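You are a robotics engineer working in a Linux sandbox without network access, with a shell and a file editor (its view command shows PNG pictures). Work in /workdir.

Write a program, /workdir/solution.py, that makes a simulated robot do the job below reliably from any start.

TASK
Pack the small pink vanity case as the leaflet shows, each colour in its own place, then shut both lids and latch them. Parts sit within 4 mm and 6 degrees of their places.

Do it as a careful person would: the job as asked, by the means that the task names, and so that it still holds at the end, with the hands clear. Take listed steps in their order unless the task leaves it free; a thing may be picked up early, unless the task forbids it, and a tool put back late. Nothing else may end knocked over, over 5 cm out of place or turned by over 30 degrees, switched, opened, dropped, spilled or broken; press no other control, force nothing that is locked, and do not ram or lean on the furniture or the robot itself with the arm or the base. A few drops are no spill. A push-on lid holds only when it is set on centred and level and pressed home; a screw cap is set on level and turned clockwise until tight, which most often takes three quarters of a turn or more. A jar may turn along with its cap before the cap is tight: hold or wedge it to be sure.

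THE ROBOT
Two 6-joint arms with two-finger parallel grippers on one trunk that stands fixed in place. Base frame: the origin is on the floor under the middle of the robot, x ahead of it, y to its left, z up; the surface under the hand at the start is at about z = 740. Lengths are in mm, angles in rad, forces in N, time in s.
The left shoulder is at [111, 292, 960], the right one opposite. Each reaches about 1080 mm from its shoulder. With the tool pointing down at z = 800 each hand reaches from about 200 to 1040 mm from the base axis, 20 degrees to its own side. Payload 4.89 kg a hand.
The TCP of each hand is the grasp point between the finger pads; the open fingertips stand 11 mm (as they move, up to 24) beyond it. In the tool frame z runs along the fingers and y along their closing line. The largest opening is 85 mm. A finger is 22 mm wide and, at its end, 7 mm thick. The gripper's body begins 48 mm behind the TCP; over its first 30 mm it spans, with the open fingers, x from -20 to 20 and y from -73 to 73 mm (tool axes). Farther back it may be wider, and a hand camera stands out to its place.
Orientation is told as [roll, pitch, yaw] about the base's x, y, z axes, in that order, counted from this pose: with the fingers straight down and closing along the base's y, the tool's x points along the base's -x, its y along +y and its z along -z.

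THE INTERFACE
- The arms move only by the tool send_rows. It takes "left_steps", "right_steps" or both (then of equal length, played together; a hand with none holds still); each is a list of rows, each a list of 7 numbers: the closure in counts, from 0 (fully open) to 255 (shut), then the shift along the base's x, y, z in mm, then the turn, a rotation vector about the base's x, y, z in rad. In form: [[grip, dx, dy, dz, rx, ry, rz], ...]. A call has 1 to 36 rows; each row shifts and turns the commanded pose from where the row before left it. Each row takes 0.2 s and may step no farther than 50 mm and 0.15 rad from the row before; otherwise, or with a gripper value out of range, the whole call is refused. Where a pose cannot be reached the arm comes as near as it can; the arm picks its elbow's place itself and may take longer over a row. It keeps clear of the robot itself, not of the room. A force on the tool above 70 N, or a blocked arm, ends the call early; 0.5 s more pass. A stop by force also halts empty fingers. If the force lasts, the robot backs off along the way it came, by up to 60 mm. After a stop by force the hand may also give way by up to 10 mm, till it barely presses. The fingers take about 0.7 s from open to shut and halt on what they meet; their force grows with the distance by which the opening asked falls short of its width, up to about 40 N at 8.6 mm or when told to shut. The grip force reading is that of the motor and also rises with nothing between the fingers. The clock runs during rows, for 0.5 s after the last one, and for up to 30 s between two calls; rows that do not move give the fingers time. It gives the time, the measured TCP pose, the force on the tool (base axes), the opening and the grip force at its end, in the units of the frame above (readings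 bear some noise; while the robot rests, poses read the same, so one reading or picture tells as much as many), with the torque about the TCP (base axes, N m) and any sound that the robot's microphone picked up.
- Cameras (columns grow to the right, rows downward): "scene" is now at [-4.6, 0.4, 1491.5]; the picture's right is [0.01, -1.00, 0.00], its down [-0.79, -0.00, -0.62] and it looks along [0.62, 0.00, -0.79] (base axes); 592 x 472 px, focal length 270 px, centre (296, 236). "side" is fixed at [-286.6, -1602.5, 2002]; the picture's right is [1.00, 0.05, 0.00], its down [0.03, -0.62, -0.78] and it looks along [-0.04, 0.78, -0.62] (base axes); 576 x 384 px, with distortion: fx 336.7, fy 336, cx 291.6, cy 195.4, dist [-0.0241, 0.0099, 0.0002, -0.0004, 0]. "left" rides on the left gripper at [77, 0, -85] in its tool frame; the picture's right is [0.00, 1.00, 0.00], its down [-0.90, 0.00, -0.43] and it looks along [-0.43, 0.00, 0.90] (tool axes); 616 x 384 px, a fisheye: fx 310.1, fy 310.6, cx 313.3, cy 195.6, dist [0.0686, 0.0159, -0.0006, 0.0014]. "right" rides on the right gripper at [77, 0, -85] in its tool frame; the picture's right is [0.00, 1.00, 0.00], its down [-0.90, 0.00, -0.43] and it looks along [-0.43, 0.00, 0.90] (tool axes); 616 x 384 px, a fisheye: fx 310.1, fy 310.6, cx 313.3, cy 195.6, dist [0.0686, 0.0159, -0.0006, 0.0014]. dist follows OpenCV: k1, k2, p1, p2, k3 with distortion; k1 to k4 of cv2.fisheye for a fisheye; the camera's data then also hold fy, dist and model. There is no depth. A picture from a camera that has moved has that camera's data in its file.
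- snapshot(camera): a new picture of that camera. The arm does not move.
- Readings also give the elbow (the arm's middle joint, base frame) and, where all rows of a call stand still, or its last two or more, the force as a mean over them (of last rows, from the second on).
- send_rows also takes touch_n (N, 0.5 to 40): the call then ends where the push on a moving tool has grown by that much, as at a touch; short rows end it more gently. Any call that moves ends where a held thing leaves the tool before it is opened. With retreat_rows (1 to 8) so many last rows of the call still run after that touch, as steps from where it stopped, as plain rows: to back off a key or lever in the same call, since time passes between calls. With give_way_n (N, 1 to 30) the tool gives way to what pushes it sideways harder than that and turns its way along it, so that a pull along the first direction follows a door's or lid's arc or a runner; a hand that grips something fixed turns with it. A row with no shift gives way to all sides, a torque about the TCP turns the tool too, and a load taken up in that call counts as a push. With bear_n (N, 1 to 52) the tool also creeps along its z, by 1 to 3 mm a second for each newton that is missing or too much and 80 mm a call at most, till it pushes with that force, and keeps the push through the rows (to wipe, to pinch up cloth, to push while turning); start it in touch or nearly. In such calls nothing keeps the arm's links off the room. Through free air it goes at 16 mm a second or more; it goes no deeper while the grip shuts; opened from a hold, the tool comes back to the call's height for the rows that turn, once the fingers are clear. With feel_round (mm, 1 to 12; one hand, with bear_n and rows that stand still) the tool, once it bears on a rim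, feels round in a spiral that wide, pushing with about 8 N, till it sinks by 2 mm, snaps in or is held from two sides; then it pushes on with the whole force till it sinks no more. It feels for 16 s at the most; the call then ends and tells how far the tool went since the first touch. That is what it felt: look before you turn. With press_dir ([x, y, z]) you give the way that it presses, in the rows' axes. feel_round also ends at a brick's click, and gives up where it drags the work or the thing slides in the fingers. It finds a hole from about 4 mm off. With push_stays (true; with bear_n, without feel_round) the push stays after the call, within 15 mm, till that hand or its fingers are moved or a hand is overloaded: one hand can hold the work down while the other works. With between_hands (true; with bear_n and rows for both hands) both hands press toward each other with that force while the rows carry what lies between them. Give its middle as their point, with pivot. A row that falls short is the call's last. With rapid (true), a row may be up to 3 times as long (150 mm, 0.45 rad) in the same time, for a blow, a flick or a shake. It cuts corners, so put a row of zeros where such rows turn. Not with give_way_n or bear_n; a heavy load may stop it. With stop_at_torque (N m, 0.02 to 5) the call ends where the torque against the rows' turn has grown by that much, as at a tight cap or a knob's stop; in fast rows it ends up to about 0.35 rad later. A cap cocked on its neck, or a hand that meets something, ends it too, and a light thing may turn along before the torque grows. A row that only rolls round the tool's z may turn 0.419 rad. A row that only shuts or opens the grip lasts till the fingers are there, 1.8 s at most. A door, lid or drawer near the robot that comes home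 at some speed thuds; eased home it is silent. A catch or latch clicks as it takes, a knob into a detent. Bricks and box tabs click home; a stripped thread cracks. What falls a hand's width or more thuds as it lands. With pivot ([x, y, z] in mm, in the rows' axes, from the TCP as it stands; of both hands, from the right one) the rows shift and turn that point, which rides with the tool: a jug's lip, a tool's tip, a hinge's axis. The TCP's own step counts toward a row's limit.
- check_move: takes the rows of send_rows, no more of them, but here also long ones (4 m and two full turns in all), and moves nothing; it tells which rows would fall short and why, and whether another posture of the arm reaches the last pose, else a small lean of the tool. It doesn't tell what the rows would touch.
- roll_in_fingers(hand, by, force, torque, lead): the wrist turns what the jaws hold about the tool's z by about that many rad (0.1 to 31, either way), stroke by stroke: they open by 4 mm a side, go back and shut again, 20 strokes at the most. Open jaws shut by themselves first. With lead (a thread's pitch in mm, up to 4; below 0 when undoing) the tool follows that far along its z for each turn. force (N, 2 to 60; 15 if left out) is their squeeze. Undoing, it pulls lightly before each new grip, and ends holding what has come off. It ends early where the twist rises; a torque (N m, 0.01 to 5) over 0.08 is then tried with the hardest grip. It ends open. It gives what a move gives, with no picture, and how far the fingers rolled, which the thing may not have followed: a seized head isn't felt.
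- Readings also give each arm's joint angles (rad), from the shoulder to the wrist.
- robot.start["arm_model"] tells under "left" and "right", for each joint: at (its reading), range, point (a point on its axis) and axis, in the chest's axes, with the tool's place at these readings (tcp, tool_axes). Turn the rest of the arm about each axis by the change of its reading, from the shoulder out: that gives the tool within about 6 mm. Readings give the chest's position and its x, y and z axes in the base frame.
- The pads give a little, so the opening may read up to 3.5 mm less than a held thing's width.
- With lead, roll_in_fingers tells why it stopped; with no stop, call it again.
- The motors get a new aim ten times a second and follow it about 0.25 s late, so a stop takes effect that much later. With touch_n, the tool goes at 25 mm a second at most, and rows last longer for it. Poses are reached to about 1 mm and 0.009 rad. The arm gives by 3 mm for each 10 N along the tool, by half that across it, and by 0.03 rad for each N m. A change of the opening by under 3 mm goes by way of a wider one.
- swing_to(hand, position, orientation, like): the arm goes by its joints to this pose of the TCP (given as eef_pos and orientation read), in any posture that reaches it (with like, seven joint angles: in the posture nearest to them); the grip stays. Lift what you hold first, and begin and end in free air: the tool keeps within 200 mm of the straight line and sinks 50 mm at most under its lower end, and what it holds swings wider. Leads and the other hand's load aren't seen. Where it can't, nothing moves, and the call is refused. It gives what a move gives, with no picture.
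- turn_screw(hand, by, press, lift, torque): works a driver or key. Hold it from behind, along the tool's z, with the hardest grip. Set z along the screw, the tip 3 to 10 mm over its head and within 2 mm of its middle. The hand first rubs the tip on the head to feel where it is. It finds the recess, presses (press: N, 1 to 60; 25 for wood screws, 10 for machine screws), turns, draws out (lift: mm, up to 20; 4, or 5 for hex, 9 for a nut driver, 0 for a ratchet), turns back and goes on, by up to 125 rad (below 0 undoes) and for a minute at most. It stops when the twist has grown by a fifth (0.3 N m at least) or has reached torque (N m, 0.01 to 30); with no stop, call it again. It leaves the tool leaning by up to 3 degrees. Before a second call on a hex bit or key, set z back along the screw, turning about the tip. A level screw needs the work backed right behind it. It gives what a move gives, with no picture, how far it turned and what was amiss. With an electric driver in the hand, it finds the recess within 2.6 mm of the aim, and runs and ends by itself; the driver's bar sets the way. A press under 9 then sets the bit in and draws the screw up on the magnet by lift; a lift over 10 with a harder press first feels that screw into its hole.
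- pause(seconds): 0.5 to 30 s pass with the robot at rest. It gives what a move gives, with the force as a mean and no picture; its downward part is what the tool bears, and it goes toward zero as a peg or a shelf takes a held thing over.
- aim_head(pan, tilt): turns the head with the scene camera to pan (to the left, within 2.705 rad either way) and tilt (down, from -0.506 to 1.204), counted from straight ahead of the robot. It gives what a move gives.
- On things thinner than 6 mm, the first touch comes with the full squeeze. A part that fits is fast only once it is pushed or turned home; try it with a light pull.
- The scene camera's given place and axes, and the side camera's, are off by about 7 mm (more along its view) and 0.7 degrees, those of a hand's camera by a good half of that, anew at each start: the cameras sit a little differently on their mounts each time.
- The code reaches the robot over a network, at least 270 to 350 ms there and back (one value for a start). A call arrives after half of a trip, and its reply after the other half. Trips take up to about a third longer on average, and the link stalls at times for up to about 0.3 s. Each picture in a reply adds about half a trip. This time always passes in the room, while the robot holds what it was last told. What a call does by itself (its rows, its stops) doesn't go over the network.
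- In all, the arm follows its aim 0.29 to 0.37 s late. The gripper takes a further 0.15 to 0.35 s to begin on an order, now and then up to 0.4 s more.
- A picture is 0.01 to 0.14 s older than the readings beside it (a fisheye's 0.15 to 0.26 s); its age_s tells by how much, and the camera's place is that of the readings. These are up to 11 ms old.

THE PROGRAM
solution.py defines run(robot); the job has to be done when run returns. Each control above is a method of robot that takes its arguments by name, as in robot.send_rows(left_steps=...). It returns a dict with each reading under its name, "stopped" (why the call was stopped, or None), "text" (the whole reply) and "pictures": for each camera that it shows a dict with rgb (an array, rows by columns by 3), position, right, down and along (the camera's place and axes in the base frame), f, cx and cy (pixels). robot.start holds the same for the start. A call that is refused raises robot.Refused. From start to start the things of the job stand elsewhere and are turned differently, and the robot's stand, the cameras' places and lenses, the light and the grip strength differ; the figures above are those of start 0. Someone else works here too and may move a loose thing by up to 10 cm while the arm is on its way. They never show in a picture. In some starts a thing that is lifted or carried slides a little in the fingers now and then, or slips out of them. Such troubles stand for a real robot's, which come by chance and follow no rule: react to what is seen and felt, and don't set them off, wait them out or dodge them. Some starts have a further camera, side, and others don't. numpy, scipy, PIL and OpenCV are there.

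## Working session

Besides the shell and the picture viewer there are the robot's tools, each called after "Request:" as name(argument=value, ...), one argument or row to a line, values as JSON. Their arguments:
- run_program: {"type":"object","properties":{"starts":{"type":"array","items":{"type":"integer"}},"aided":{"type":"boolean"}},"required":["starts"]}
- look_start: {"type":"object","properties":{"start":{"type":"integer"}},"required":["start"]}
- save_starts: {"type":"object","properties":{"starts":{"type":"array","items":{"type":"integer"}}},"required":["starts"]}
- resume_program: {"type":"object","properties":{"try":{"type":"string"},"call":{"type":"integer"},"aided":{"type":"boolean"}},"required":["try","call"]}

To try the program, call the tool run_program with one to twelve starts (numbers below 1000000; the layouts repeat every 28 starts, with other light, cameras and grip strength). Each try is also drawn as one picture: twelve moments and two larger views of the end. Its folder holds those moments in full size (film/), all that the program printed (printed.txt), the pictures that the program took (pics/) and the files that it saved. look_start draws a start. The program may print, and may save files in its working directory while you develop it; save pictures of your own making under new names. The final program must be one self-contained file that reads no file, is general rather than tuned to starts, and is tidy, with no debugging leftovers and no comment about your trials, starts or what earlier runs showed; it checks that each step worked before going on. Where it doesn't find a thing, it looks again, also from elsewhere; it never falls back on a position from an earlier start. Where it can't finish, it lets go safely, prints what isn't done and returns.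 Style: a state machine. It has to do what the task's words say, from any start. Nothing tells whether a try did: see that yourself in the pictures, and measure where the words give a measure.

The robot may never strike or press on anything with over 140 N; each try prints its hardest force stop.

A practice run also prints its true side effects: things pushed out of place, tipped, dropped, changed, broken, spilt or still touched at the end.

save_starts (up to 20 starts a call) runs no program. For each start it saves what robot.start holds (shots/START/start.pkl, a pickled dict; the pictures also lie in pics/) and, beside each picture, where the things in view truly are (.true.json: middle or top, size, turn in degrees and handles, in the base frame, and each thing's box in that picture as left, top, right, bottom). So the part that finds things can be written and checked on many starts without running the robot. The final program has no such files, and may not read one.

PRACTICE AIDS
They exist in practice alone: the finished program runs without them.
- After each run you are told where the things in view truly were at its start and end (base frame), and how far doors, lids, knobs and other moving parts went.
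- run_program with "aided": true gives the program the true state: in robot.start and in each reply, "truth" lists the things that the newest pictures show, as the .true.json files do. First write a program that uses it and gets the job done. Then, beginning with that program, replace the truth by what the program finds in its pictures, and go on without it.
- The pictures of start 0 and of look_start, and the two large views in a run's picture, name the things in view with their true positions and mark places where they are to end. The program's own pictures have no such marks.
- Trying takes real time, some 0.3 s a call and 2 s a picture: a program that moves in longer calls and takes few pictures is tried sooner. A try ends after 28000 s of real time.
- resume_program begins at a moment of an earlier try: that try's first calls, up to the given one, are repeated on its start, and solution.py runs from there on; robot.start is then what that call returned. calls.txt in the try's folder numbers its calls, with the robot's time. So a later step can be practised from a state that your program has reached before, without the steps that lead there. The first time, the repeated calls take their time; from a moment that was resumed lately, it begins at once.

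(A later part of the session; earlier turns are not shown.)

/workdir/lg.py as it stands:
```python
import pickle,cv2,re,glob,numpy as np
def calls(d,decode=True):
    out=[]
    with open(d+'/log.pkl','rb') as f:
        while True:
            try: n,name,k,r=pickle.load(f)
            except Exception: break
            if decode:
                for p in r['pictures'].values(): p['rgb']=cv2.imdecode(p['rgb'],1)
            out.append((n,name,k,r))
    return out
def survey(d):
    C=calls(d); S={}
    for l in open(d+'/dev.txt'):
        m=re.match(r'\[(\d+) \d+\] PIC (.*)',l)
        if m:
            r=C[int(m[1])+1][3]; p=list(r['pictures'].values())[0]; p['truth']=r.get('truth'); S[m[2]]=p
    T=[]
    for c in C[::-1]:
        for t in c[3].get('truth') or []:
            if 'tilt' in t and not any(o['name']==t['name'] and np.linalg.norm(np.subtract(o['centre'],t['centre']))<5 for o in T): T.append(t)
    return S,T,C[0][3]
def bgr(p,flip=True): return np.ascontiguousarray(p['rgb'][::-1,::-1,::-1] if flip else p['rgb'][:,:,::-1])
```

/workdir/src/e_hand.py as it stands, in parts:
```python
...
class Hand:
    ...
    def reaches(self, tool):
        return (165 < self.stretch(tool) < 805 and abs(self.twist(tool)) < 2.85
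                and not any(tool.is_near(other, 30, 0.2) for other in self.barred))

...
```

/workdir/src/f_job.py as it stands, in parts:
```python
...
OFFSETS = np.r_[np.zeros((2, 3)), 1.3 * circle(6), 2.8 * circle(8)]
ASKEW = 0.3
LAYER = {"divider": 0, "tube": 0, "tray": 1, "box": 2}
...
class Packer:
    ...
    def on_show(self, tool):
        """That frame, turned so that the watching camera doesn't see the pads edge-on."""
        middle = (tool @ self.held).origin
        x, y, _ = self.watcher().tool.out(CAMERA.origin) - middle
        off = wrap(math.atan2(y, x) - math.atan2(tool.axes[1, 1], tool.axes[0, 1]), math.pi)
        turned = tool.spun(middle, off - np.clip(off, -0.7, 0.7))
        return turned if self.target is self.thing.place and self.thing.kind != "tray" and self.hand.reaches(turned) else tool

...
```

```bash
cd /workdir && cat src/c_things.py
```

```text
# hue and its half width in degrees, then the ranges of saturation and of brightness (the table's is 1)
COLOURS = {
    "red": (-2, 9, 0.48, 1.0, 0.35, 2.0), "pink": (-17, 13, 0.22, 0.52, 0.5, 2.0),
    "purple": (-76, 24, 0.2, 1.0, 0.2, 2.0), "orange": (22, 8, 0.52, 1.0, 0.58, 2.0),
    "teal": (170, 17, 0.2, 1.0, 0.28, 2.0), "yellow": (47, 9, 0.38, 1.0, 0.45, 2.0),
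    "blue": (227, 16, 0.18, 1.0, 0.28, 2.0), "cream": (35, 12, 0.13, 0.43, 0.58, 2.0),
    "brown": (21, 13, 0.3, 1.0, 0.22, 0.75), "gold": (39, 6, 0.52, 1.0, 0.35, 2.0),
    "lemon": (49, 12, 0.33, 1.0, 0.42, 2.0), "green": (143, 12, 0.24, 1.0, 0.22, 2.0),
    "lilac": (-84, 16, 0.14, 0.58, 0.38, 2.0), "rose": (-16, 20, 0.08, 0.5, 0.42, 2.0),
    "white": (0, 360, -1.0, 0.2, 0.7, 3.0), "grey": (0, 360, -1.0, 0.23, 0.42, 3.0),
    "dark": (0, 360, -1.0, 0.3, -1.0, 0.66),
}


def ramp(value, middle, width):
    return np.clip(0.5 + (value - middle) / width, 0, 1)


def largest(v):
    return np.maximum(np.maximum(v[..., 0], v[..., 1]), v[..., 2])


def foam_gain(views, case):
    """The gain for each colour that makes the foam grey and the table about 1."""
    spots = case.out(grid((-55, -25, 25, 55), span(-50, 50, 5), [FOAM]))
    foam = np.nanmedian(np.concatenate([view.sample(view.rgb, spots) for view in views]), 0)
    return np.array([0.415, 0.402, 0.42]) / foam


class ColourView(View):
    """A hand camera's picture in the case's frame, with the colours evened out. lenient: for shade and sheen."""

    def __init__(self, picture, mount, case, gain, fingers, lenient):
        super().__init__(picture)
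        self.lenient = lenient
        self.correct(mount, case)
        self.even = cv2.GaussianBlur((self.rgb * gain).astype(np.float32), (0, 0), 0.6)
        self.hsv = cv2.cvtColor(np.minimum(self.even, float(252 * gain.min())), cv2.COLOR_RGB2HSV)
        self.open = np.ones_like(self.grey)
        for solid in fingers:
            cv2.fillConvexPoly(self.open, cv2.convexHull(self.project(solid.surface(12)).round().astype(np.int32)), 0)
        self.open = cv2.erode(self.open, np.ones((5, 5)))
        self.glare = ramp(np.sort(self.rgb, 2), 243, 20) @ np.float32([0, 2, 1])
        self.maps = {}

    def like(self, colour):
        """How much each pixel looks like that colour."""
        if colour not in self.maps:
            hue, width, s0, s1, v0, v1 = COLOURS[colour]
            if self.lenient:
                width, s0, s1, v0, v1 = width + 3, 0.6 * s0, s1 + 0.1, 0.45 * v0, 1.7 * v1
            h, s, v = cv2.split(self.hsv)
            self.maps[colour] = (ramp(-abs(wrap(h - hue, 360)), -width - 6 * self.glare, 8)
                                 * ramp(s, s0 * 0.64 ** self.glare, 0.1) * ramp(-s, -s1, 0.1)
                                 * ramp(v, v0, 0.14) * ramp(-v, -v1, 0.14))
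        return self.maps[colour]

    def standing_out(self, colour):
        """Where that colour shows. White, like the table's own, shows only as the bright side of an edge."""
        if colour != "white":
            return self.like(colour)
        grey = self.even.mean(2)
        return ramp(grey / (cv2.GaussianBlur(grey, (0, 0), 4) + 0.01), 1, 0.04) * self.like("grey")

    def sees(self, points, blockers):
        """Which points are in the picture, and hidden neither by the fingers nor by these solids."""
        seen = self.sample(self.open, points) > 0.5
        for solid in blockers:
            seen &= ~solid.hides(points, self.camera.origin)
        return seen


class Block:
    """A box-shaped solid."""

    def __init__(self, xs, ys, zs, frame=Frame()):
        self.low, self.high = np.sort([xs, ys, zs], axis=1).T.astype(float)
        self.frame = frame

    def moved(self, frame):
        return Block(*zip(self.low, self.high), frame @ self.frame)

    def corners(self):
        return self.frame.out(grid(*zip(self.low, self.high)))

    def surface(self, step):
        points = grid(*(span(low, high, step) for low, high in zip(self.low, self.high)))
        return self.frame.out(points[((points == self.low) | (points == self.high)).any(1)])

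    def distance(self, points):
        q = self.frame.into(points)
        gap = np.maximum(self.low - q, q - self.high)
        return np.sqrt(np.maximum(gap, 0) ** 2 @ np.ones(3)) + np.minimum(largest(gap), 0)

    def hides(self, points, eye):
        q = self.frame.into(points)
        way = self.frame.into(eye) - q + 1e-9
        a, b = (self.low - q) / way, (self.high - q) / way
        return np.maximum(largest(np.minimum(a, b)), 0.01) < np.minimum(-largest(-np.maximum(a, b)), 1)


class Rod:
    """A round solid along its frame's z."""

    def __init__(self, zs, radii, frame=Frame()):
        self.zs, self.radii, self.frame = zs, radii, frame

    def moved(self, frame):
        return Rod(self.zs, self.radii, frame @ self.frame)

    def corners(self):
        return self.frame.out(np.concatenate([circle(24) * r + z * Z for z, r in zip(self.zs, self.radii)]))

    def surface(self, step):
        ring = circle(round(2 * math.pi * max(self.radii) / step)) * max(self.radii)
        return self.frame.out(np.concatenate([ring + z * Z for z in span(self.zs[0], self.zs[-1], step)]))

    def distance(self, points):
        q = self.frame.into(points)
        side = np.hypot(q[..., 0], q[..., 1]) - max(self.radii)
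        end = np.maximum(self.zs[0] - q[..., 2], q[..., 2] - self.zs[-1])
        return np.hypot(np.maximum(side, 0), np.maximum(end, 0)) + np.minimum(np.maximum(side, end), 0)


class Thing:
    """A part to pack. pieces: what pictures show of it, with the colours. The fingers close along its y."""

    def __init__(self, name, kind, width, place, pieces, telling=0, body=None):
        self.name, self.kind, self.width, self.place, self.pieces = name, kind, width, place, pieces
        self.body = body or [piece for piece, _ in pieces]
        self.hulls = [piece.corners() for piece, _ in pieces]
        self.half = np.concatenate([solid.corners() for solid in self.body]).max(0)
        self.telling, self.slack = pieces[telling], 4.5 if kind == "box" else 8
        self.step = name.split()[-1]
        self.frame, self.score, self.packed = None, 0.0, False

    def surface(self):
        return np.concatenate([solid.surface(max(self.half) / 6) for solid in self.body])

    def solids(self, frame=None):
        return [solid.moved(frame or self.frame) for solid in self.body]

    def stands_at(self, frame, within=6.0):
        """Whether that frame is, for this thing, much the same as its own."""
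        corners = np.concatenate(self.hulls)
        shift, moved = self.frame.into(frame.origin), frame.out(corners) - frame.origin - corners @ self.frame.axes.T
        turned = abs(moved).max() if self.kind != "tube" else self.half[2] * abs(frame.axes - self.frame.axes)[:, 2].max()
        return (abs(shift) < within + 0.04 * self.half).all() and turned < 1.5 * within

    def outline(self, view, frame, spacing=3.0):
        """The pieces' visible outlines: points in the thing's frame, outward normals in the picture, pieces."""
        eye = frame.into(view.camera.origin)[2]
        found, nearer = [], []
        for i in sorted(range(len(self.hulls)), key=lambda i: abs(self.hulls[i][:, 2].mean() - eye)):
            uv = view.project(frame.out(self.hulls[i]))
            order = cv2.convexHull(uv.astype(np.float32), returnPoints=False)[:, 0]
            order = np.r_[order, order[0]]
            sides = np.diff(uv[order], axis=0)
            lengths = np.r_[0, np.cumsum(np.linalg.norm(sides, axis=1))]
            count = int(np.clip(lengths[-1] / spacing, 4, 270 / spacing))
            along = (np.arange(count) + 0.5) * lengths[-1] / count
            points = np.stack([np.interp(along, lengths, c) for c in self.hulls[i][order].T], 1)
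            normals = unit(sides[:, ::-1] * (1, -1))
            at, keep = view.project(frame.out(points)), np.ones(count, bool)
            for corners, outward in nearer:
                keep &= ((at[:, None] - corners) * outward).sum(-1).max(1) > 1
            nearer.append((uv[order[:-1]], normals))
            found.append((points[keep], normals[np.searchsorted(lengths, along) - 1][keep], np.full(keep.sum(), i)))
        return [np.concatenate(column) for column in zip(*found)]

    def evidence(self, view, uv, normals, pieces, gap):
        """How much the picture shows an edge at uv, with the piece's colour inside it."""
        normals = normals.reshape(len(uv), *[1] * (uv.ndim - 2), 2)
        inside, outside = (pixels(view.even, uv + side * gap * normals) for side in (-1, 1))
        contrast = np.sqrt((inside - outside) ** 2 @ np.ones(3)) / ((inside + outside) @ np.ones(3) / 3 + 0.4)
        likeness = np.zeros(contrast.shape)
        for i in set(pieces):
            likeness[pieces == i] = pixels(view.like(self.pieces[i][1]), (uv - max(gap, 2) * normals)[pieces == i])
        return np.nan_to_num(contrast), np.nan_to_num(likeness)

    def match(self, views, frame, blockers, shifts=np.zeros((1, 3)), gap=1.5):
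        """How well the pictures show the thing at each shift from frame, and how many pictures' worth they show."""
        total, worth = np.zeros(len(shifts)), 0.0
        for view in views:
            if not np.isfinite(view.sample(view.grey, frame.origin)):
                continue
            points, normals, pieces = self.outline(view, frame, 2 * gap)
            points = frame.out(points)
            seen = view.sees(points, blockers)
            if seen.mean() > 0.3:
                uv = view.project(points[seen, None] + shifts)
                contrast, likeness = self.evidence(view, uv, normals[seen], pieces[seen], gap)
                total += (np.clip(contrast / 0.1 - 0.15, 0, 1) * likeness).sum(0) / len(seen)
                worth += seen.mean()
        return total / (worth + 0.25), worth

    def refine(self, views, frame, blockers, doubt, basis=np.eye(3), reaches=(5, 3, 2)):
        """Lays the outline onto the pictures' edges. doubt: how far frame may shift and turn, in basis's axes."""
        def placed(x):
            return frame.nudged(np.r_[basis @ x[:3], basis @ x[3:]])

        def misses(x):
            now = placed(x)
            return np.concatenate([((view.project(now.out(points)) - uv) * normals).sum(1)
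                                   for view, points, uv, normals in edges])

        x = np.zeros(6)
        for reach in reaches:
            edges, now, offsets = [], placed(x), span(-reach, reach, 0.5)
            for view in views:
                points, normals, pieces = self.outline(view, now)
                uv = view.project(now.out(points))
                contrast, likeness = self.evidence(view, uv[:, None] + normals[:, None] * offsets[:, None],
                                                   normals, pieces, 0.8)
                rough, strength = peaks(contrast * (0.1 + likeness) * (1 - 0.4 * (offsets / reach) ** 2), offsets)
                found = peaks(np.where(abs(offsets - rough[:, None]) < 1.6, contrast, 0), offsets)[0]
                good = (strength > 0.015) & view.sees(now.out(points), blockers)
                edges.append((view, points[good], (uv + normals * found[:, None])[good], normals[good]))
            x = solve(misses, x, np.zeros(6), np.array(doubt, float) / 3, 0.2 * reach, 1)[0]
        return placed(x)


def divider(name, slot):
    pieces = [(Block((-89, 89), (-1.5, 1.5), (-30, 30)), "rose")]
    return Thing(name + " divider", "divider", 3, Frame.level(slot, 0, FLOOR + 30, QUARTER), pieces)


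def lipstick(colour, hole):
    pieces = [(Rod((-36, -11), (10.6, 10.6)), colour), (Rod((-11, -6), (10.6, 10.6)), "gold"),
              (Rod((-6, 36), (10.6, 10.6)), colour)]
    return Thing(colour + " lip colour", "tube", 21.5, Frame.level(*hole[:2], FLOOR + 36), pieces, 2)


def lacquer(colour, hole):
    pieces = [(Rod((-36, -1, 4), (14, 14, 9)), colour), (Rod((4, 36), (8.5, 7.6)), "grey")]
    return Thing(colour + " nail lacquer", "tube", 16, Frame.level(*hole[:2], FLOOR + 36), pieces)


def tint(colour, hole):
    pieces = [(Rod((-36.5, 10.5, 14.5), (17.6, 17.6, 12.5)), colour), (Rod((14.5, 36.5), (12, 12)), "gold")]
    return Thing(colour + " skin tint", "tube", 24, Frame.level(*hole[:2], FLOOR + 36.5), pieces,
                 int(colour == "cream"))


def tray():
    xs, ys = (-87.5, 87.5), (-117, 117)
    pieces = [(Block((-84, 84), (-113.6, 113.6), (0.9, 1)), "dark"), (Block((-22, 22), (-3, 3), (19.9, 20)), "grey")]
    body = ([Block(xs, ys, (-20, -17)), Block((-22, 22), (-3, 3), (-17, 20)), Block((-1.5, 1.5), ys, (-17, -7))]
            + [Block((84.5 * s, 87.5 * s), ys, (-17, 1)) for s in (1, -1)]
            + [Block(xs, (114 * s, 117 * s), (-17, 1)) for s in (1, -1)])
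    return Thing("tray", "tray", 6, Frame.level(0, 0, LEDGE + 20, QUARTER), pieces, 0, body)


def box(colour, length, back, left):
    xs = (-length / 2, length / 2)
    pieces = [(Block(xs, (-26, 26), (-10, 9.9)), "grey" if colour == "white" else colour),
              (Block(xs, (-26, 26), (9.9, 10)), colour)]
    return Thing(colour + " box", "box", 52, Frame.level(57.7 * back, 42.0 * left, LEDGE + 12.3), pieces, 1)


def packing_list():
    """The parts in the leaflet's order, each with the place that the leaflet shows for its colour."""
    return [divider("back", SLOTS[0]), divider("front", SLOTS[1]),
            *map(lipstick, ("red", "pink", "purple", "orange"), HOLES[:4]),
            *map(lacquer, ("teal", "yellow", "blue"), HOLES[4:7]), *map(tint, ("cream", "brown"), HOLES[7:]), tray(),
            box("green", 90, 1, 1), box("lemon", 70, 1, -1), box("lilac", 90, -1, 1), box("white", 90, -1, -1)]


def lid_frame(side, angle):
    """The hinge of the left (1) or right (-1) lid."""
    return Frame((0, 97 * side, RIM), turn(-side * angle * X))


CELL = 4.0
OPEN = math.radians(135)
BODY = Block((-125, 125), (-95, 95), (MAT, RIM))
SHELL = ([Block((119.5 * s, 125 * s), (-95, 95), (MAT, RIM)) for s in (1, -1)]
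         + [Block((-125, 125), (89.5 * s, 95 * s), (MAT, RIM)) for s in (1, -1)]
         + [Block((111 * s, 120 * s), (-90, 90), (LEDGE - 5, LEDGE)) for s in (1, -1)])
PADDING = Block((-120, 120), (-90, 90), (MAT, FOAM))
OPEN_LIDS = ([Block((-125, 125), (0, -97 * s), (0, 35), lid_frame(s, OPEN)) for s in (1, -1)]
             + [Block((x - 22, x + 22), (-228, -168), (812, 872)) for x in (75, -75)])


def leaflet_solids(foot):
    sheet = Block((0, 6), (-215, 215), (0, 300), foot @ Frame(axes=turn(LEAFLET_LEAN * Y)))
    return [sheet, Block((60, 200), (-215, 215), (0, 110), foot), Block((120, 200), (-215, 215), (0, 220), foot)]


def footprint(half, yaw):
    """A filter, in cells of the map, that answers to a patch with this rectangular outline."""
    cells = CELL * np.arange(-(max(half) // CELL) - 6, max(half) // CELL + 7)
    gap = Block((-half[0], half[0]), (-half[1], half[1]), (-99, 99), Frame.level(0, 0, 0, yaw)).distance(
        grid(cells, cells, [0])).reshape(len(cells), -1)
    return -gap * np.exp(-(gap / 6) ** 2)


def likely_spots(thing, views, area, blockers, floor):
    """Where the pictures agree on a patch of the thing's colour and size: x, y and yaw, the likeliest first."""
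    piece, colour = thing.telling
    middle = piece.corners()[:, 2].mean() + thing.half[2]
    heights = {"tube": (thing.half[0], middle), "divider": (45,)}.get(thing.kind, (middle,))
    xs, ys = (np.arange(*limits, CELL) for limits in area)
    points = grid(xs, ys, floor + np.array(heights))
    total, count = np.zeros(len(points)), np.zeros(len(points))
    for view in views:
        seen = view.sees(points, blockers)
        total += seen * np.nan_to_num(view.sample(view.standing_out(colour), points))
        count += seen
    agreed = ((total / (count + 0.5)) ** 2).reshape(len(xs), len(ys), -1).max(2)
    yaws = np.arange(45) * math.pi / 45
    if thing.kind == "tube":
        answers = np.array([cv2.GaussianBlur(agreed, (0, 0), 7 / CELL)])
    else:
        answers = np.array([cv2.filter2D(agreed, -1, footprint(np.maximum(thing.half[:2], 7), yaw)) for yaw in yaws])
    best = answers.max(0)
    tops = np.argwhere((best == cv2.dilate(best, np.ones((7, 7)))) & (best > 0.02))
    return [(xs[i], ys[j], yaws[answers[:, i, j].argmax()]) for i, j in sorted(tops, key=lambda top: -best[tuple(top)])]


def settle(thing, views, frames, blockers, reach):
    """The best fit of a resting thing that starts near one of these frames, with its score."""
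    shifts = grid(span(-reach, reach, 4.5), span(-reach, reach, 4.5), [0])
    near = sorted((view for view in views if view.sees(frames[0].origin, blockers)),
                  key=lambda view: np.linalg.norm(view.camera.origin - frames[0].origin))[:3]
    starts = []
    for frame in frames:
        scores = thing.match(near, frame, blockers, shifts, 3.0)[0]
        starts.append((scores.max(), Frame(frame.origin + shifts[scores.argmax()], frame.axes)))
    fits = []
    for _, frame in starts[:1] + sorted(starts[1:], key=lambda start: -start[0])[:2]:
        standing = thing.kind == "tube" and frame.axes[2, 2] > 0.9
        doubt = (10, 10, 3) + ((0.005, 0.005, 1e-4) if standing else (0.06, 0.06, 0.3))
        frame = thing.refine(views, frame, blockers, doubt, reaches=(6, 4, 3, 2))
        fits.append((thing.match(views, frame, blockers)[0][0], frame))
    return max(fits, key=lambda fit: fit[0])


def locate(thing, views, area, blockers, taken, floor=(TABLE + MAT) / 2):
    """Searches the area for the thing, away from the solids that are taken. Gives the best score and frame."""
    spots = [spot for spot in likely_spots(thing, views, area, blockers, floor)
             if not any(solid.distance(np.r_[spot[:2], solid.frame.origin[2]]) < 2 for solid in taken)]
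    best = 0.0, None
    for x, y, yaw in spots[:4]:
        frames = [Frame.level(x, y, floor + thing.half[2], yaw)]
        if thing.kind == "tube":
            middle = Frame(-thing.telling[0].corners().mean(0))
            frames += [lying(x, y, floor + thing.half[0], way) @ middle for way in np.arange(20) * math.pi / 10]
        score, frame = settle(thing, views, frames, blockers, 18 if thing.kind == "tube" else 9)
        if frame.axes[2, 2] < 0.5:
            reverse = settle(thing, views, [frame @ Frame(axes=turn(math.pi * Y))], blockers, 0)
            dev("ends", thing.name, score, reverse[0])
            score, frame = max((score, frame), reverse, key=lambda fit: fit[0])
        if score > best[0] and not any(solid.distance(frame.origin) < 5 for solid in taken):
            best = score, frame
        if best[0] > 0.55:
            break
    return best


def lying(x, y, z, yaw):
    """The frame of a tube on its side, with its top toward yaw."""
    return Frame((x, y, z), turn(yaw * Z) @ turn(QUARTER * Y))
```

```bash
cd /workdir && cat src/d_plan.py; cat sm.py mk.sh
```

```text
DOWN = np.diag([-1.0, 1.0, -1.0])
ROOMY, TIGHT = 12.0, 1.5
SPARE_SPOTS = np.r_[grid(span(-130, 150, 35), span(270, 410, 35), [MAT]),
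                    grid(span(-100, 250, 35), span(490, 560, 35), [TABLE]), grid([250], span(350, 455, 35), [TABLE])]
ON_TABLE = Block((-150, 380), (-560, 560), (TABLE, RIM))
IN_CASE, UPRIGHT, ON_ITS_SIDE = range(3)
Grasp = collections.namedtuple("Grasp", "cost tool opening away")


def tool_at(position, pitch=0.0, yaw=0.0):
    return Frame(position, turn(yaw * Z) @ turn(pitch * Y) @ DOWN)


def fingertip(opening):
    """How far the fingertips stand beyond the TCP."""
    return np.interp(opening, (18, 32, 45, 58.5, 72.6, 85), (24.1, 23.5, 21.8, 19.3, 15.5, 10.9))


def finger_solids(opening):
    """The two fingers from their tips to their links, in the tool's frame."""
    tip, w = fingertip(opening), opening / 2
    parts = [(11, w, w + 7, tip - 7, tip), (11, w, w + 13, tip - 43, tip - 8), (17, w, w + 30, tip - 58, tip - 43),
             (17, 30, 63 + 0.28 * w, -90, 0.24 * w - 45)]
    return [Block((-x, x), (s * y0, s * y1), (z0, z1)) for x, y0, y1, z0, z1 in parts for s in (1, -1)]


@functools.cache
def gripper(opening):
    """Points on the gripper's surface in the tool's frame."""
    solids = finger_solids(opening) + [Block((-20, 20), (-40, 40), (-80, -48)), Rod((-200, -75), (38, 38)),
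                                       Block((-55, -30), (-17, 17), (-120, -83)),
                                       Block((58, 104), (-24, 24), (-120, -78))]
    return np.concatenate([solid.surface(6 if i < 4 else 12) for i, solid in enumerate(solids)])


class Room:
    """The solids that a hand has to keep clear of, above a level floor."""

    def __init__(self, solids, floor):
        self.solids, self.floor = solids, floor
        corners = [solid.corners() for solid in solids]
        self.low, self.high = (np.array([end(c, 0) for c in corners]) for end in (np.min, np.max))

    def clearance(self, points, enough=ROOMY):
        least = enough
        near = ((points.max(0) > self.low - enough) & (points.min(0) < self.high + enough)).all(1)
        for i in np.flatnonzero(near):
            close = points[largest(np.maximum(self.low[i] - points, points - self.high[i])) < least]
            if len(close):
                least = min(least, self.solids[i].distance(close).min())
        return least if points[:, 2].min() > self.floor + TIGHT else -1.0

    def untouched_by(self, points):
        return Room([solid for solid in self.solids if solid.distance(points).min() > TIGHT], self.floor)


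def room_round(thing, solids):
    return Room(solids, thing.frame.out(thing.surface)[:, 2].min() - 0.5)


def swept(points, shifts):
    return (points + np.array(shifts)[:, None]).reshape(-1, 3)


def holds(thing):
    """The ways to hold the thing, the best first, each as its cost and the thing's frame in the tool's."""
    def hold(cost, tilt, point, beyond=0.0):
        axes = turn(tilt * Y) @ DOWN
        return cost, Frame(np.array(point) + axes[:, 2] * (beyond - fingertip(thing.width)), axes).inverse()

    tilts = np.radians([0, 12, -12, 24, -24, 36, -36])
    if thing.kind == "divider":
        return [hold(0, 0, (-14, 0, 8))]
    if thing.kind == "tray":
        return [hold(12 * abs(tilt), tilt, (0, 0, -3 + 11 * abs(math.sin(tilt)))) for tilt in tilts]
    if thing.kind == "box":
        return sorted((hold(14 * abs(tilt) + abs(x) / 6, tilt, (x, 0, -0.5 + 6 * abs(math.sin(tilt))))
                       for tilt in tilts[:5] for x in (0, 20, -20)), key=lambda hold: hold[0])
    found, cap = [], np.ptp(thing.body[-1].zs)
    for tilt in np.r_[tilts, np.radians([-45, -58, 58, 75, -75, 90, -90, 108, -108, 125, -125])]:
        sin, cos = abs(math.sin(tilt)), math.cos(tilt)
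        beyond = np.clip((thing.half[0] - 2.5 - 11 * abs(cos)) / (sin + 1e-6), 0, 10)
        depth = min(20 + 11 * sin, cap - 1.5) - (beyond * cos + 11 * sin if cos > 0 else (11 - 13 * cos) / sin)
        found.append(hold(10 * abs(tilt), tilt, (0, 0, thing.half[2] - depth), beyond))
    return found


def between_pads(held, seen):
    """The hold as seen, but for what the pads don't allow: it only slides along them and turns about their normal."""
    return Frame(seen.origin * (1, 0, 1), turn(rotation_between(held, seen)[1] * Y) @ held.axes)


def fit_hold(thing, views, tool, held, blockers):
    """How the thing sits in the fingers, in which it may have slid or turned."""
    def agreement(frame, shifts, gap):
        return np.mean([np.sqrt(thing.match([view], frame, blockers, shifts, gap)[0]) for view in views], 0) ** 2

    def fit(angle, shifts, play):
        pad = (fingertip(thing.width) - 8) * Z
        frame = tool @ Frame(pad, turn(angle * Y)) @ held.shifted(-pad)
        scores = agreement(frame, shifts, 2.0)
        frame = frame.shifted(shifts[scores.argmax()])
        if play is None:
            return scores.max()
        frame = thing.refine(views, frame, blockers, (4, 1, 4, 1e-3, play, 1e-3), tool.axes, (4, 3, 2))
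        return agreement(frame, np.zeros((1, 3)), 1.5)[0], between_pads(held, tool.inverse() @ frame)

    slides = grid(span(-9, 9, 3), [0], span(-9, 21, 3)) @ tool.axes.T
    angles = sorted(span(-0.7, 0.7, 0.07), key=lambda angle: -fit(angle, slides, None))
    score, kept = fit(0, np.zeros((1, 3)), 1e-3)
    if kept.is_near(held, 4, 1):
        kept = kept.shifted((held.origin - kept.origin) / 2)
    slid = fit(0, slides, 1e-3)
    turned = max((fit(angle, slides, 0.03) for angle in angles[:2]), key=lambda option: option[0])
    dev("fits", np.array([score, slid[0], turned[0]]), rotation_between(held, turned[1])[1] * 1000)
    return max((score + 0.08, kept), (slid[0] + 0.05, slid[1]), turned, key=lambda option: option[0])[1]


def tool_frames(thing, frame, held):
    """The tool's frames that hold the thing at frame, or at a frame where it looks the same."""
    count = 24 if thing.kind == "tube" else 2
    if thing.kind == "tube" and frame.axes[2, 2] < 0.7:
        rolled = (frame @ held.inverse()).axes[:, 1]
        across = np.cross(Z, frame.axes[:, 2])
        frame, count = frame @ Frame.level(0, 0, 0, math.atan2(np.cross(rolled, across) @ frame.axes[:, 2],
                                                               rolled @ across)), 2
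    tools = (frame @ Frame.level(0, 0, 0, 2 * math.pi * i / count) @ held.inverse() for i in range(count))
    return [tool for tool in tools if tool.axes[2, 2] < -0.48 and abs(tool.axes[2, 1]) < 0.3]


def hover(tool):
    """The two frames from which the tool goes down to a grasp: above the things, then back along the fingers."""
    back = tool.shifted(-55 * tool.axes[:, 2])
    return back.shifted(Z * max(0, 850 - back.out(gripper(40))[:, 2].min())), back


def way_in(hand, tool, opening, room):
    """The clearance with which the hand comes down to this frame; below 0 where it can't."""
    above, back = hover(tool)
    if not (hand.reaches(tool) and hand.reaches(above)):
        return -1.0
    way = [part * (back.origin - tool.origin) for part in (0, 0.3, 0.6, 1)]
    way += [above.origin - tool.origin + height * Z for height in (0, 30, 70)]
    return min(room.clearance(swept(tool.out(gripper(opening)), way)), hand.elbow_room(tool, room))


def plan_grasp(hand, thing, frame, held, room):
    """The best way to take the thing so from that frame, with the first shift away after it."""
    options = []
    for tool in tool_frames(thing, frame, held):
        for extra, cost in ((20, 0), (10, 3), (6, 12)):
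            clear = way_in(hand, tool, thing.width + extra, room)
            if clear > TIGHT:
                options.append((cost + 2 * (ROOMY - clear) + hand.awkwardness(tool), tool, thing.width + extra))
            if clear > ROOMY - 1.5 or clear < -7:
                break
    load = frame.out(thing.surface)
    for cost, tool, opening in sorted(options, key=lambda option: option[0])[:6]:
        parts = (tool.out(gripper(thing.width)), room), (load, room.untouched_by(load))
        shifts = [15 * Z, -55 * tool.axes[:, 2]] + [14 * Z + far * way for far in (35, 80) for way in circle(8)]
        clears = []
        for shift in shifts[:1 if len(parts[1][1].solids) < len(room.solids) else None]:
            way = [3 * Z + part * shift for part in (0.3, 0.6, 1)] + [shift + rise * Z for rise in span(15, 150, 15)]
            clears.append(min(among.clearance(swept(points, way), 7) for points, among in parts))
            if clears[-1] == 7:
                break
        if max(clears) > TIGHT:
            return Grasp(cost + 7 - max(clears), tool, opening, shifts[np.argmax(clears)])
    return None


def plan_release(hand, thing, held, goals, room):
    """The best way to set the thing down at one of these frames: its cost and the tool's frame."""
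    options = []
    for tool in (tool for goal in goals for tool in tool_frames(thing, goal, held)):
        if hand.reaches(tool) and hand.reaches(tool.shifted(100 * Z)):
            points = swept(tool.out(gripper(thing.width + thing.slack)), [height * Z for height in (0, 20, 45, 80)])
            clear = min(room.clearance(points), hand.elbow_room(tool, room))
            if clear > 0.3:
                options.append((12 / (1 + clear / 2) + abs(tool.axes[0, 1]) + hand.awkwardness(tool), tool))
    return min(options, key=lambda option: option[0], default=None)


def spare_places(hand, thing, room, upright):
    """Frames on free parts of the table at which the thing may be set down, and from which it is taken easily."""
    free = np.array([room.clearance(spot[None] + 12 * Z, 110) for spot in SPARE_SPOTS])
    order = np.argsort(-free + 0.05 * np.linalg.norm(SPARE_SPOTS[:, :2] - (0, 340), axis=1))
    usual = [held for _, held in (holds(thing)[:1] if upright else holds(thing)[5:9])]
    frames = []
    for x, y, z in SPARE_SPOTS[order[free[order] > max(thing.half[:2]) + 20]][:40]:
        if upright:
            yaws = [0] if thing.kind == "tube" else np.arange(4) * math.pi / 4
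            spots = [Frame.level(x, y, z + thing.half[2], yaw) for yaw in yaws]
        else:
            spots = [lying(x, y, z + thing.half[0], yaw) for yaw in np.arange(8) * math.pi / 4]
        frames += [spot for spot in spots if room.clearance(spot.out(thing.surface) + 3 * Z) == ROOMY and any(
            way_in(hand, tool, thing.width + 20, room) > 8 for held in usual for tool in tool_frames(thing, spot, held))]
        if len(frames) > (3 if upright and thing.kind == "tube" else 16):
            break
    return frames


def goals_for(hand, thing, room, stage):
    if stage == IN_CASE:
        return [thing.place]
    if thing.kind == "tube" or (thing.kind == "box" and stage == UPRIGHT):
        return spare_places(hand, thing, room, stage == UPRIGHT)
    return []


def plan_set_down(hand, thing, held, room, stage, goals):
    if stage == IN_CASE and held.axes[2, 2] > -0.75:
        return None
    return plan_release(hand, thing, held, goals, room)


def plan_pick(hand, thing, solids, first_stage=IN_CASE):
    """The grasp that best brings the thing nearer to its place: into the case, or first to a spare place."""
    here, there = room_round(thing, solids), Room(solids, TABLE)
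    ways, best = holds(thing), None
    grasp_for = functools.cache(lambda i: plan_grasp(hand, thing, thing.frame, ways[i][1], here))
    goals = functools.cache(lambda stage: goals_for(hand, thing, there, stage))
    for stage, detour in list(enumerate((0, 14, 50)))[first_stage:]:
        for i, (cost, held) in enumerate(ways):
            if best and detour + cost + 2 >= best.cost:
                break
            grasp = grasp_for(i)
            release = grasp and plan_set_down(hand, thing, held, there, stage, goals(stage))
            if release and not (best and detour + cost + grasp.cost + release[0] >= best.cost):
                best = grasp._replace(cost=detour + cost + grasp.cost + release[0])
                dev_plan = (stage, cost, grasp.cost, release[0], grasp.opening, grasp.away)
    dev("plan", thing.name, *(dev_plan if best else ["NONE"]))
    return best


def plan_shove(hand, thing, solids):
    """A push with shut fingertips that brings a low thing to where it can be taken: the tool's first and last frame."""
    room, itself = room_round(thing, solids), Room(thing.solids(), 0)
    load = thing.frame.out(thing.surface)
    ways = circle(8) @ turn(thing.frame.yaw * Z).T
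    leans = [(pitch, yaw) for pitch in (0, 0.35, -0.35, 0.7, -0.7) for yaw in np.arange(8) * math.pi / 4]
    for far, way in ((far, way) for far in (50, 85, 130) for way in (*ways[::2], *ways[1::2])):
        there = thing.frame.shifted(far * way)
        slide = [part * far * way for part in (0.2, 0.4, 0.6, 0.8, 1)]
        if (not ON_TABLE.distance(there.origin) < 0 or room.clearance(swept(load + 3 * Z, slide)) < 5
                or not any(plan_grasp(hand, thing, there, held, room) for _, held in holds(thing)[:12:2])):
            continue
        for pitch, yaw in leans:
            tool = tool_at(thing.frame.origin, pitch, yaw + thing.frame.yaw)
            tool = tool.shifted(-fingertip(0) * tool.axes[:, 2])
            tool = tool.shifted(Z * (max(room.floor, MAT) + 5 - tool.out(gripper(0))[:, 2].min()))
            behind = next(gap for gap in span(15, 200, 3) if way_in(
                hand, tool.shifted(-gap * way), 0, itself) > 5 or gap == 200)
            first, last = tool.shifted(-behind * way), tool.shifted((far + 5 - behind) * way)
            if (behind < max(thing.half) + 40 and min(way_in(hand, end, 0, room) for end in (first, last)) > 4
                    and room.clearance(swept(first.out(gripper(0)), slide)) > 4):
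                dev("shove", thing.name, far, way, pitch, yaw, behind)
                return first, last
    return None


"""compact summary of runs: python sm.py 017 [-v]"""
import sys,glob,re,numpy as np
from lg import calls
def vec(l,key='ERR'):
    m=re.search(key+r' \[([^\]]*)\]',l); return np.array(m[1].split(),float) if m else None
for d in sorted(glob.glob('runs/%s*'%sys.argv[1]),key=lambda d:int(d.split('start')[1])):
    L=open(d+'/dev.txt').read().split('\n'); s=int(d.split('start')[1])
    print('#',d[5:],'L%d'%(s%28),L[-2].split(']')[0]+']',open(d+'/printed.txt').read().strip()[-150:])
    prev=''; first=True; fin={}
    for i,l in enumerate(L):
        if '] ' not in l: 
            if l: print('   ',l[:160])
            continue
        t=l.split('] ',1)[1]; show=False
        if t.startswith('== choose'): first=False
        if t.startswith('=='): show=t.split()[1] in('search','make_room','recover','give_up') or (t.split()[1]=='carry' and prev in('measure','seat','carry')) or (t.split()[1]=='inspect' and prev=='check'); prev=t.split()[1]
        elif t.startswith('found'):
            e=vec(t); sc=float(t.split()[-1]); show=not first or sc<.3 or (e is not None and (abs(e[:2]).max()>2.5 or abs(e[2])>4))
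        elif t.startswith('hover'): show=L[i+2].find('== search')>0 or float(re.search(r'(\d\.\d\d) \[[^\[]*$',t)[1])<.25
        elif t.startswith('held'): e=vec(t); show=(e is not None and (abs(e[:2]).max()>2.2 or abs(e[2])>5)) or '== carry' in L[i+1]
        elif t.startswith('seat'): v=np.array(t.split('[')[-1].strip(']').split(),float); show=abs(v[2])>4.5 or abs(v[:2]).max()>2.5
        elif t.startswith('sits'):
            m=re.search(r'(\d\.\d\d) \[([^\[]*)\] (\d)$',t); off=np.array(m[2].split(),float); e=vec(t); nm=re.match(r'sits (.*?) at',t)[1]
            show=float(m[1])<.22 or np.linalg.norm(off)>4
            if 'box' in nm or nm=='tray': fin[nm[:2]]='%s%s'%(np.round(off[:2],1).tolist(),'' if e is None else '/%s'%np.round(off[:2]-e[:2],0).tolist() if nm!='tray' else '')
        elif t.startswith('STOP'): show='as much as was asked' not in t or prev not in('seat','shut_lid','latch'); t=t[:100]
        elif t.startswith('heard'): show=not(prev=='latch' and 'click' in t)
        elif t.startswith('latch'): show='False' in t
        elif t.startswith('ends'): a,b=map(float,t.split()[-2:]); show=max(a,b)>.3 and 'lip' in t
        elif t.startswith('cpu'): show=float(t.split()[1])>20
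        else: show=t.startswith(('eased','MISS','BARRED','AMISS','DROPPED','shove','Trace'))
        if show: print('  ',l.split(' ')[0][1:],prev if t.startswith(('STOP','heard','MISS')) else '',re.sub(r' +',' ',t).replace('np.float64','')[:175])
    print('   boxes',' '.join(k+v.replace(' ','') for k,v in fin.items()))
cd /workdir; cat src/[a-r]_*.py src/tap.py > solution.py; python -c "import ast;ast.parse(open('solution.py').read())"; wc -l solution.py
```

```bash
cd /workdir && sed -i 's/^ASKEW = 0.3/ASKEW = -0.3/' src/f_job.py && python - <<'E'
p='src/f_job.py'; s=open(p).read()
s=s.replace('''        return turned if self.target is self.thing.place and self.thing.kind != "tray" and self.hand.reaches(turned) else tool''','''        below_tray = self.target is self.thing.place and not LAYER[self.thing.kind]
        return turned if below_tray and self.hand.reaches(turned) else tool''')
open(p,'w').write(s)
E
sh mk.sh
```

```text
1560 solution.py
```

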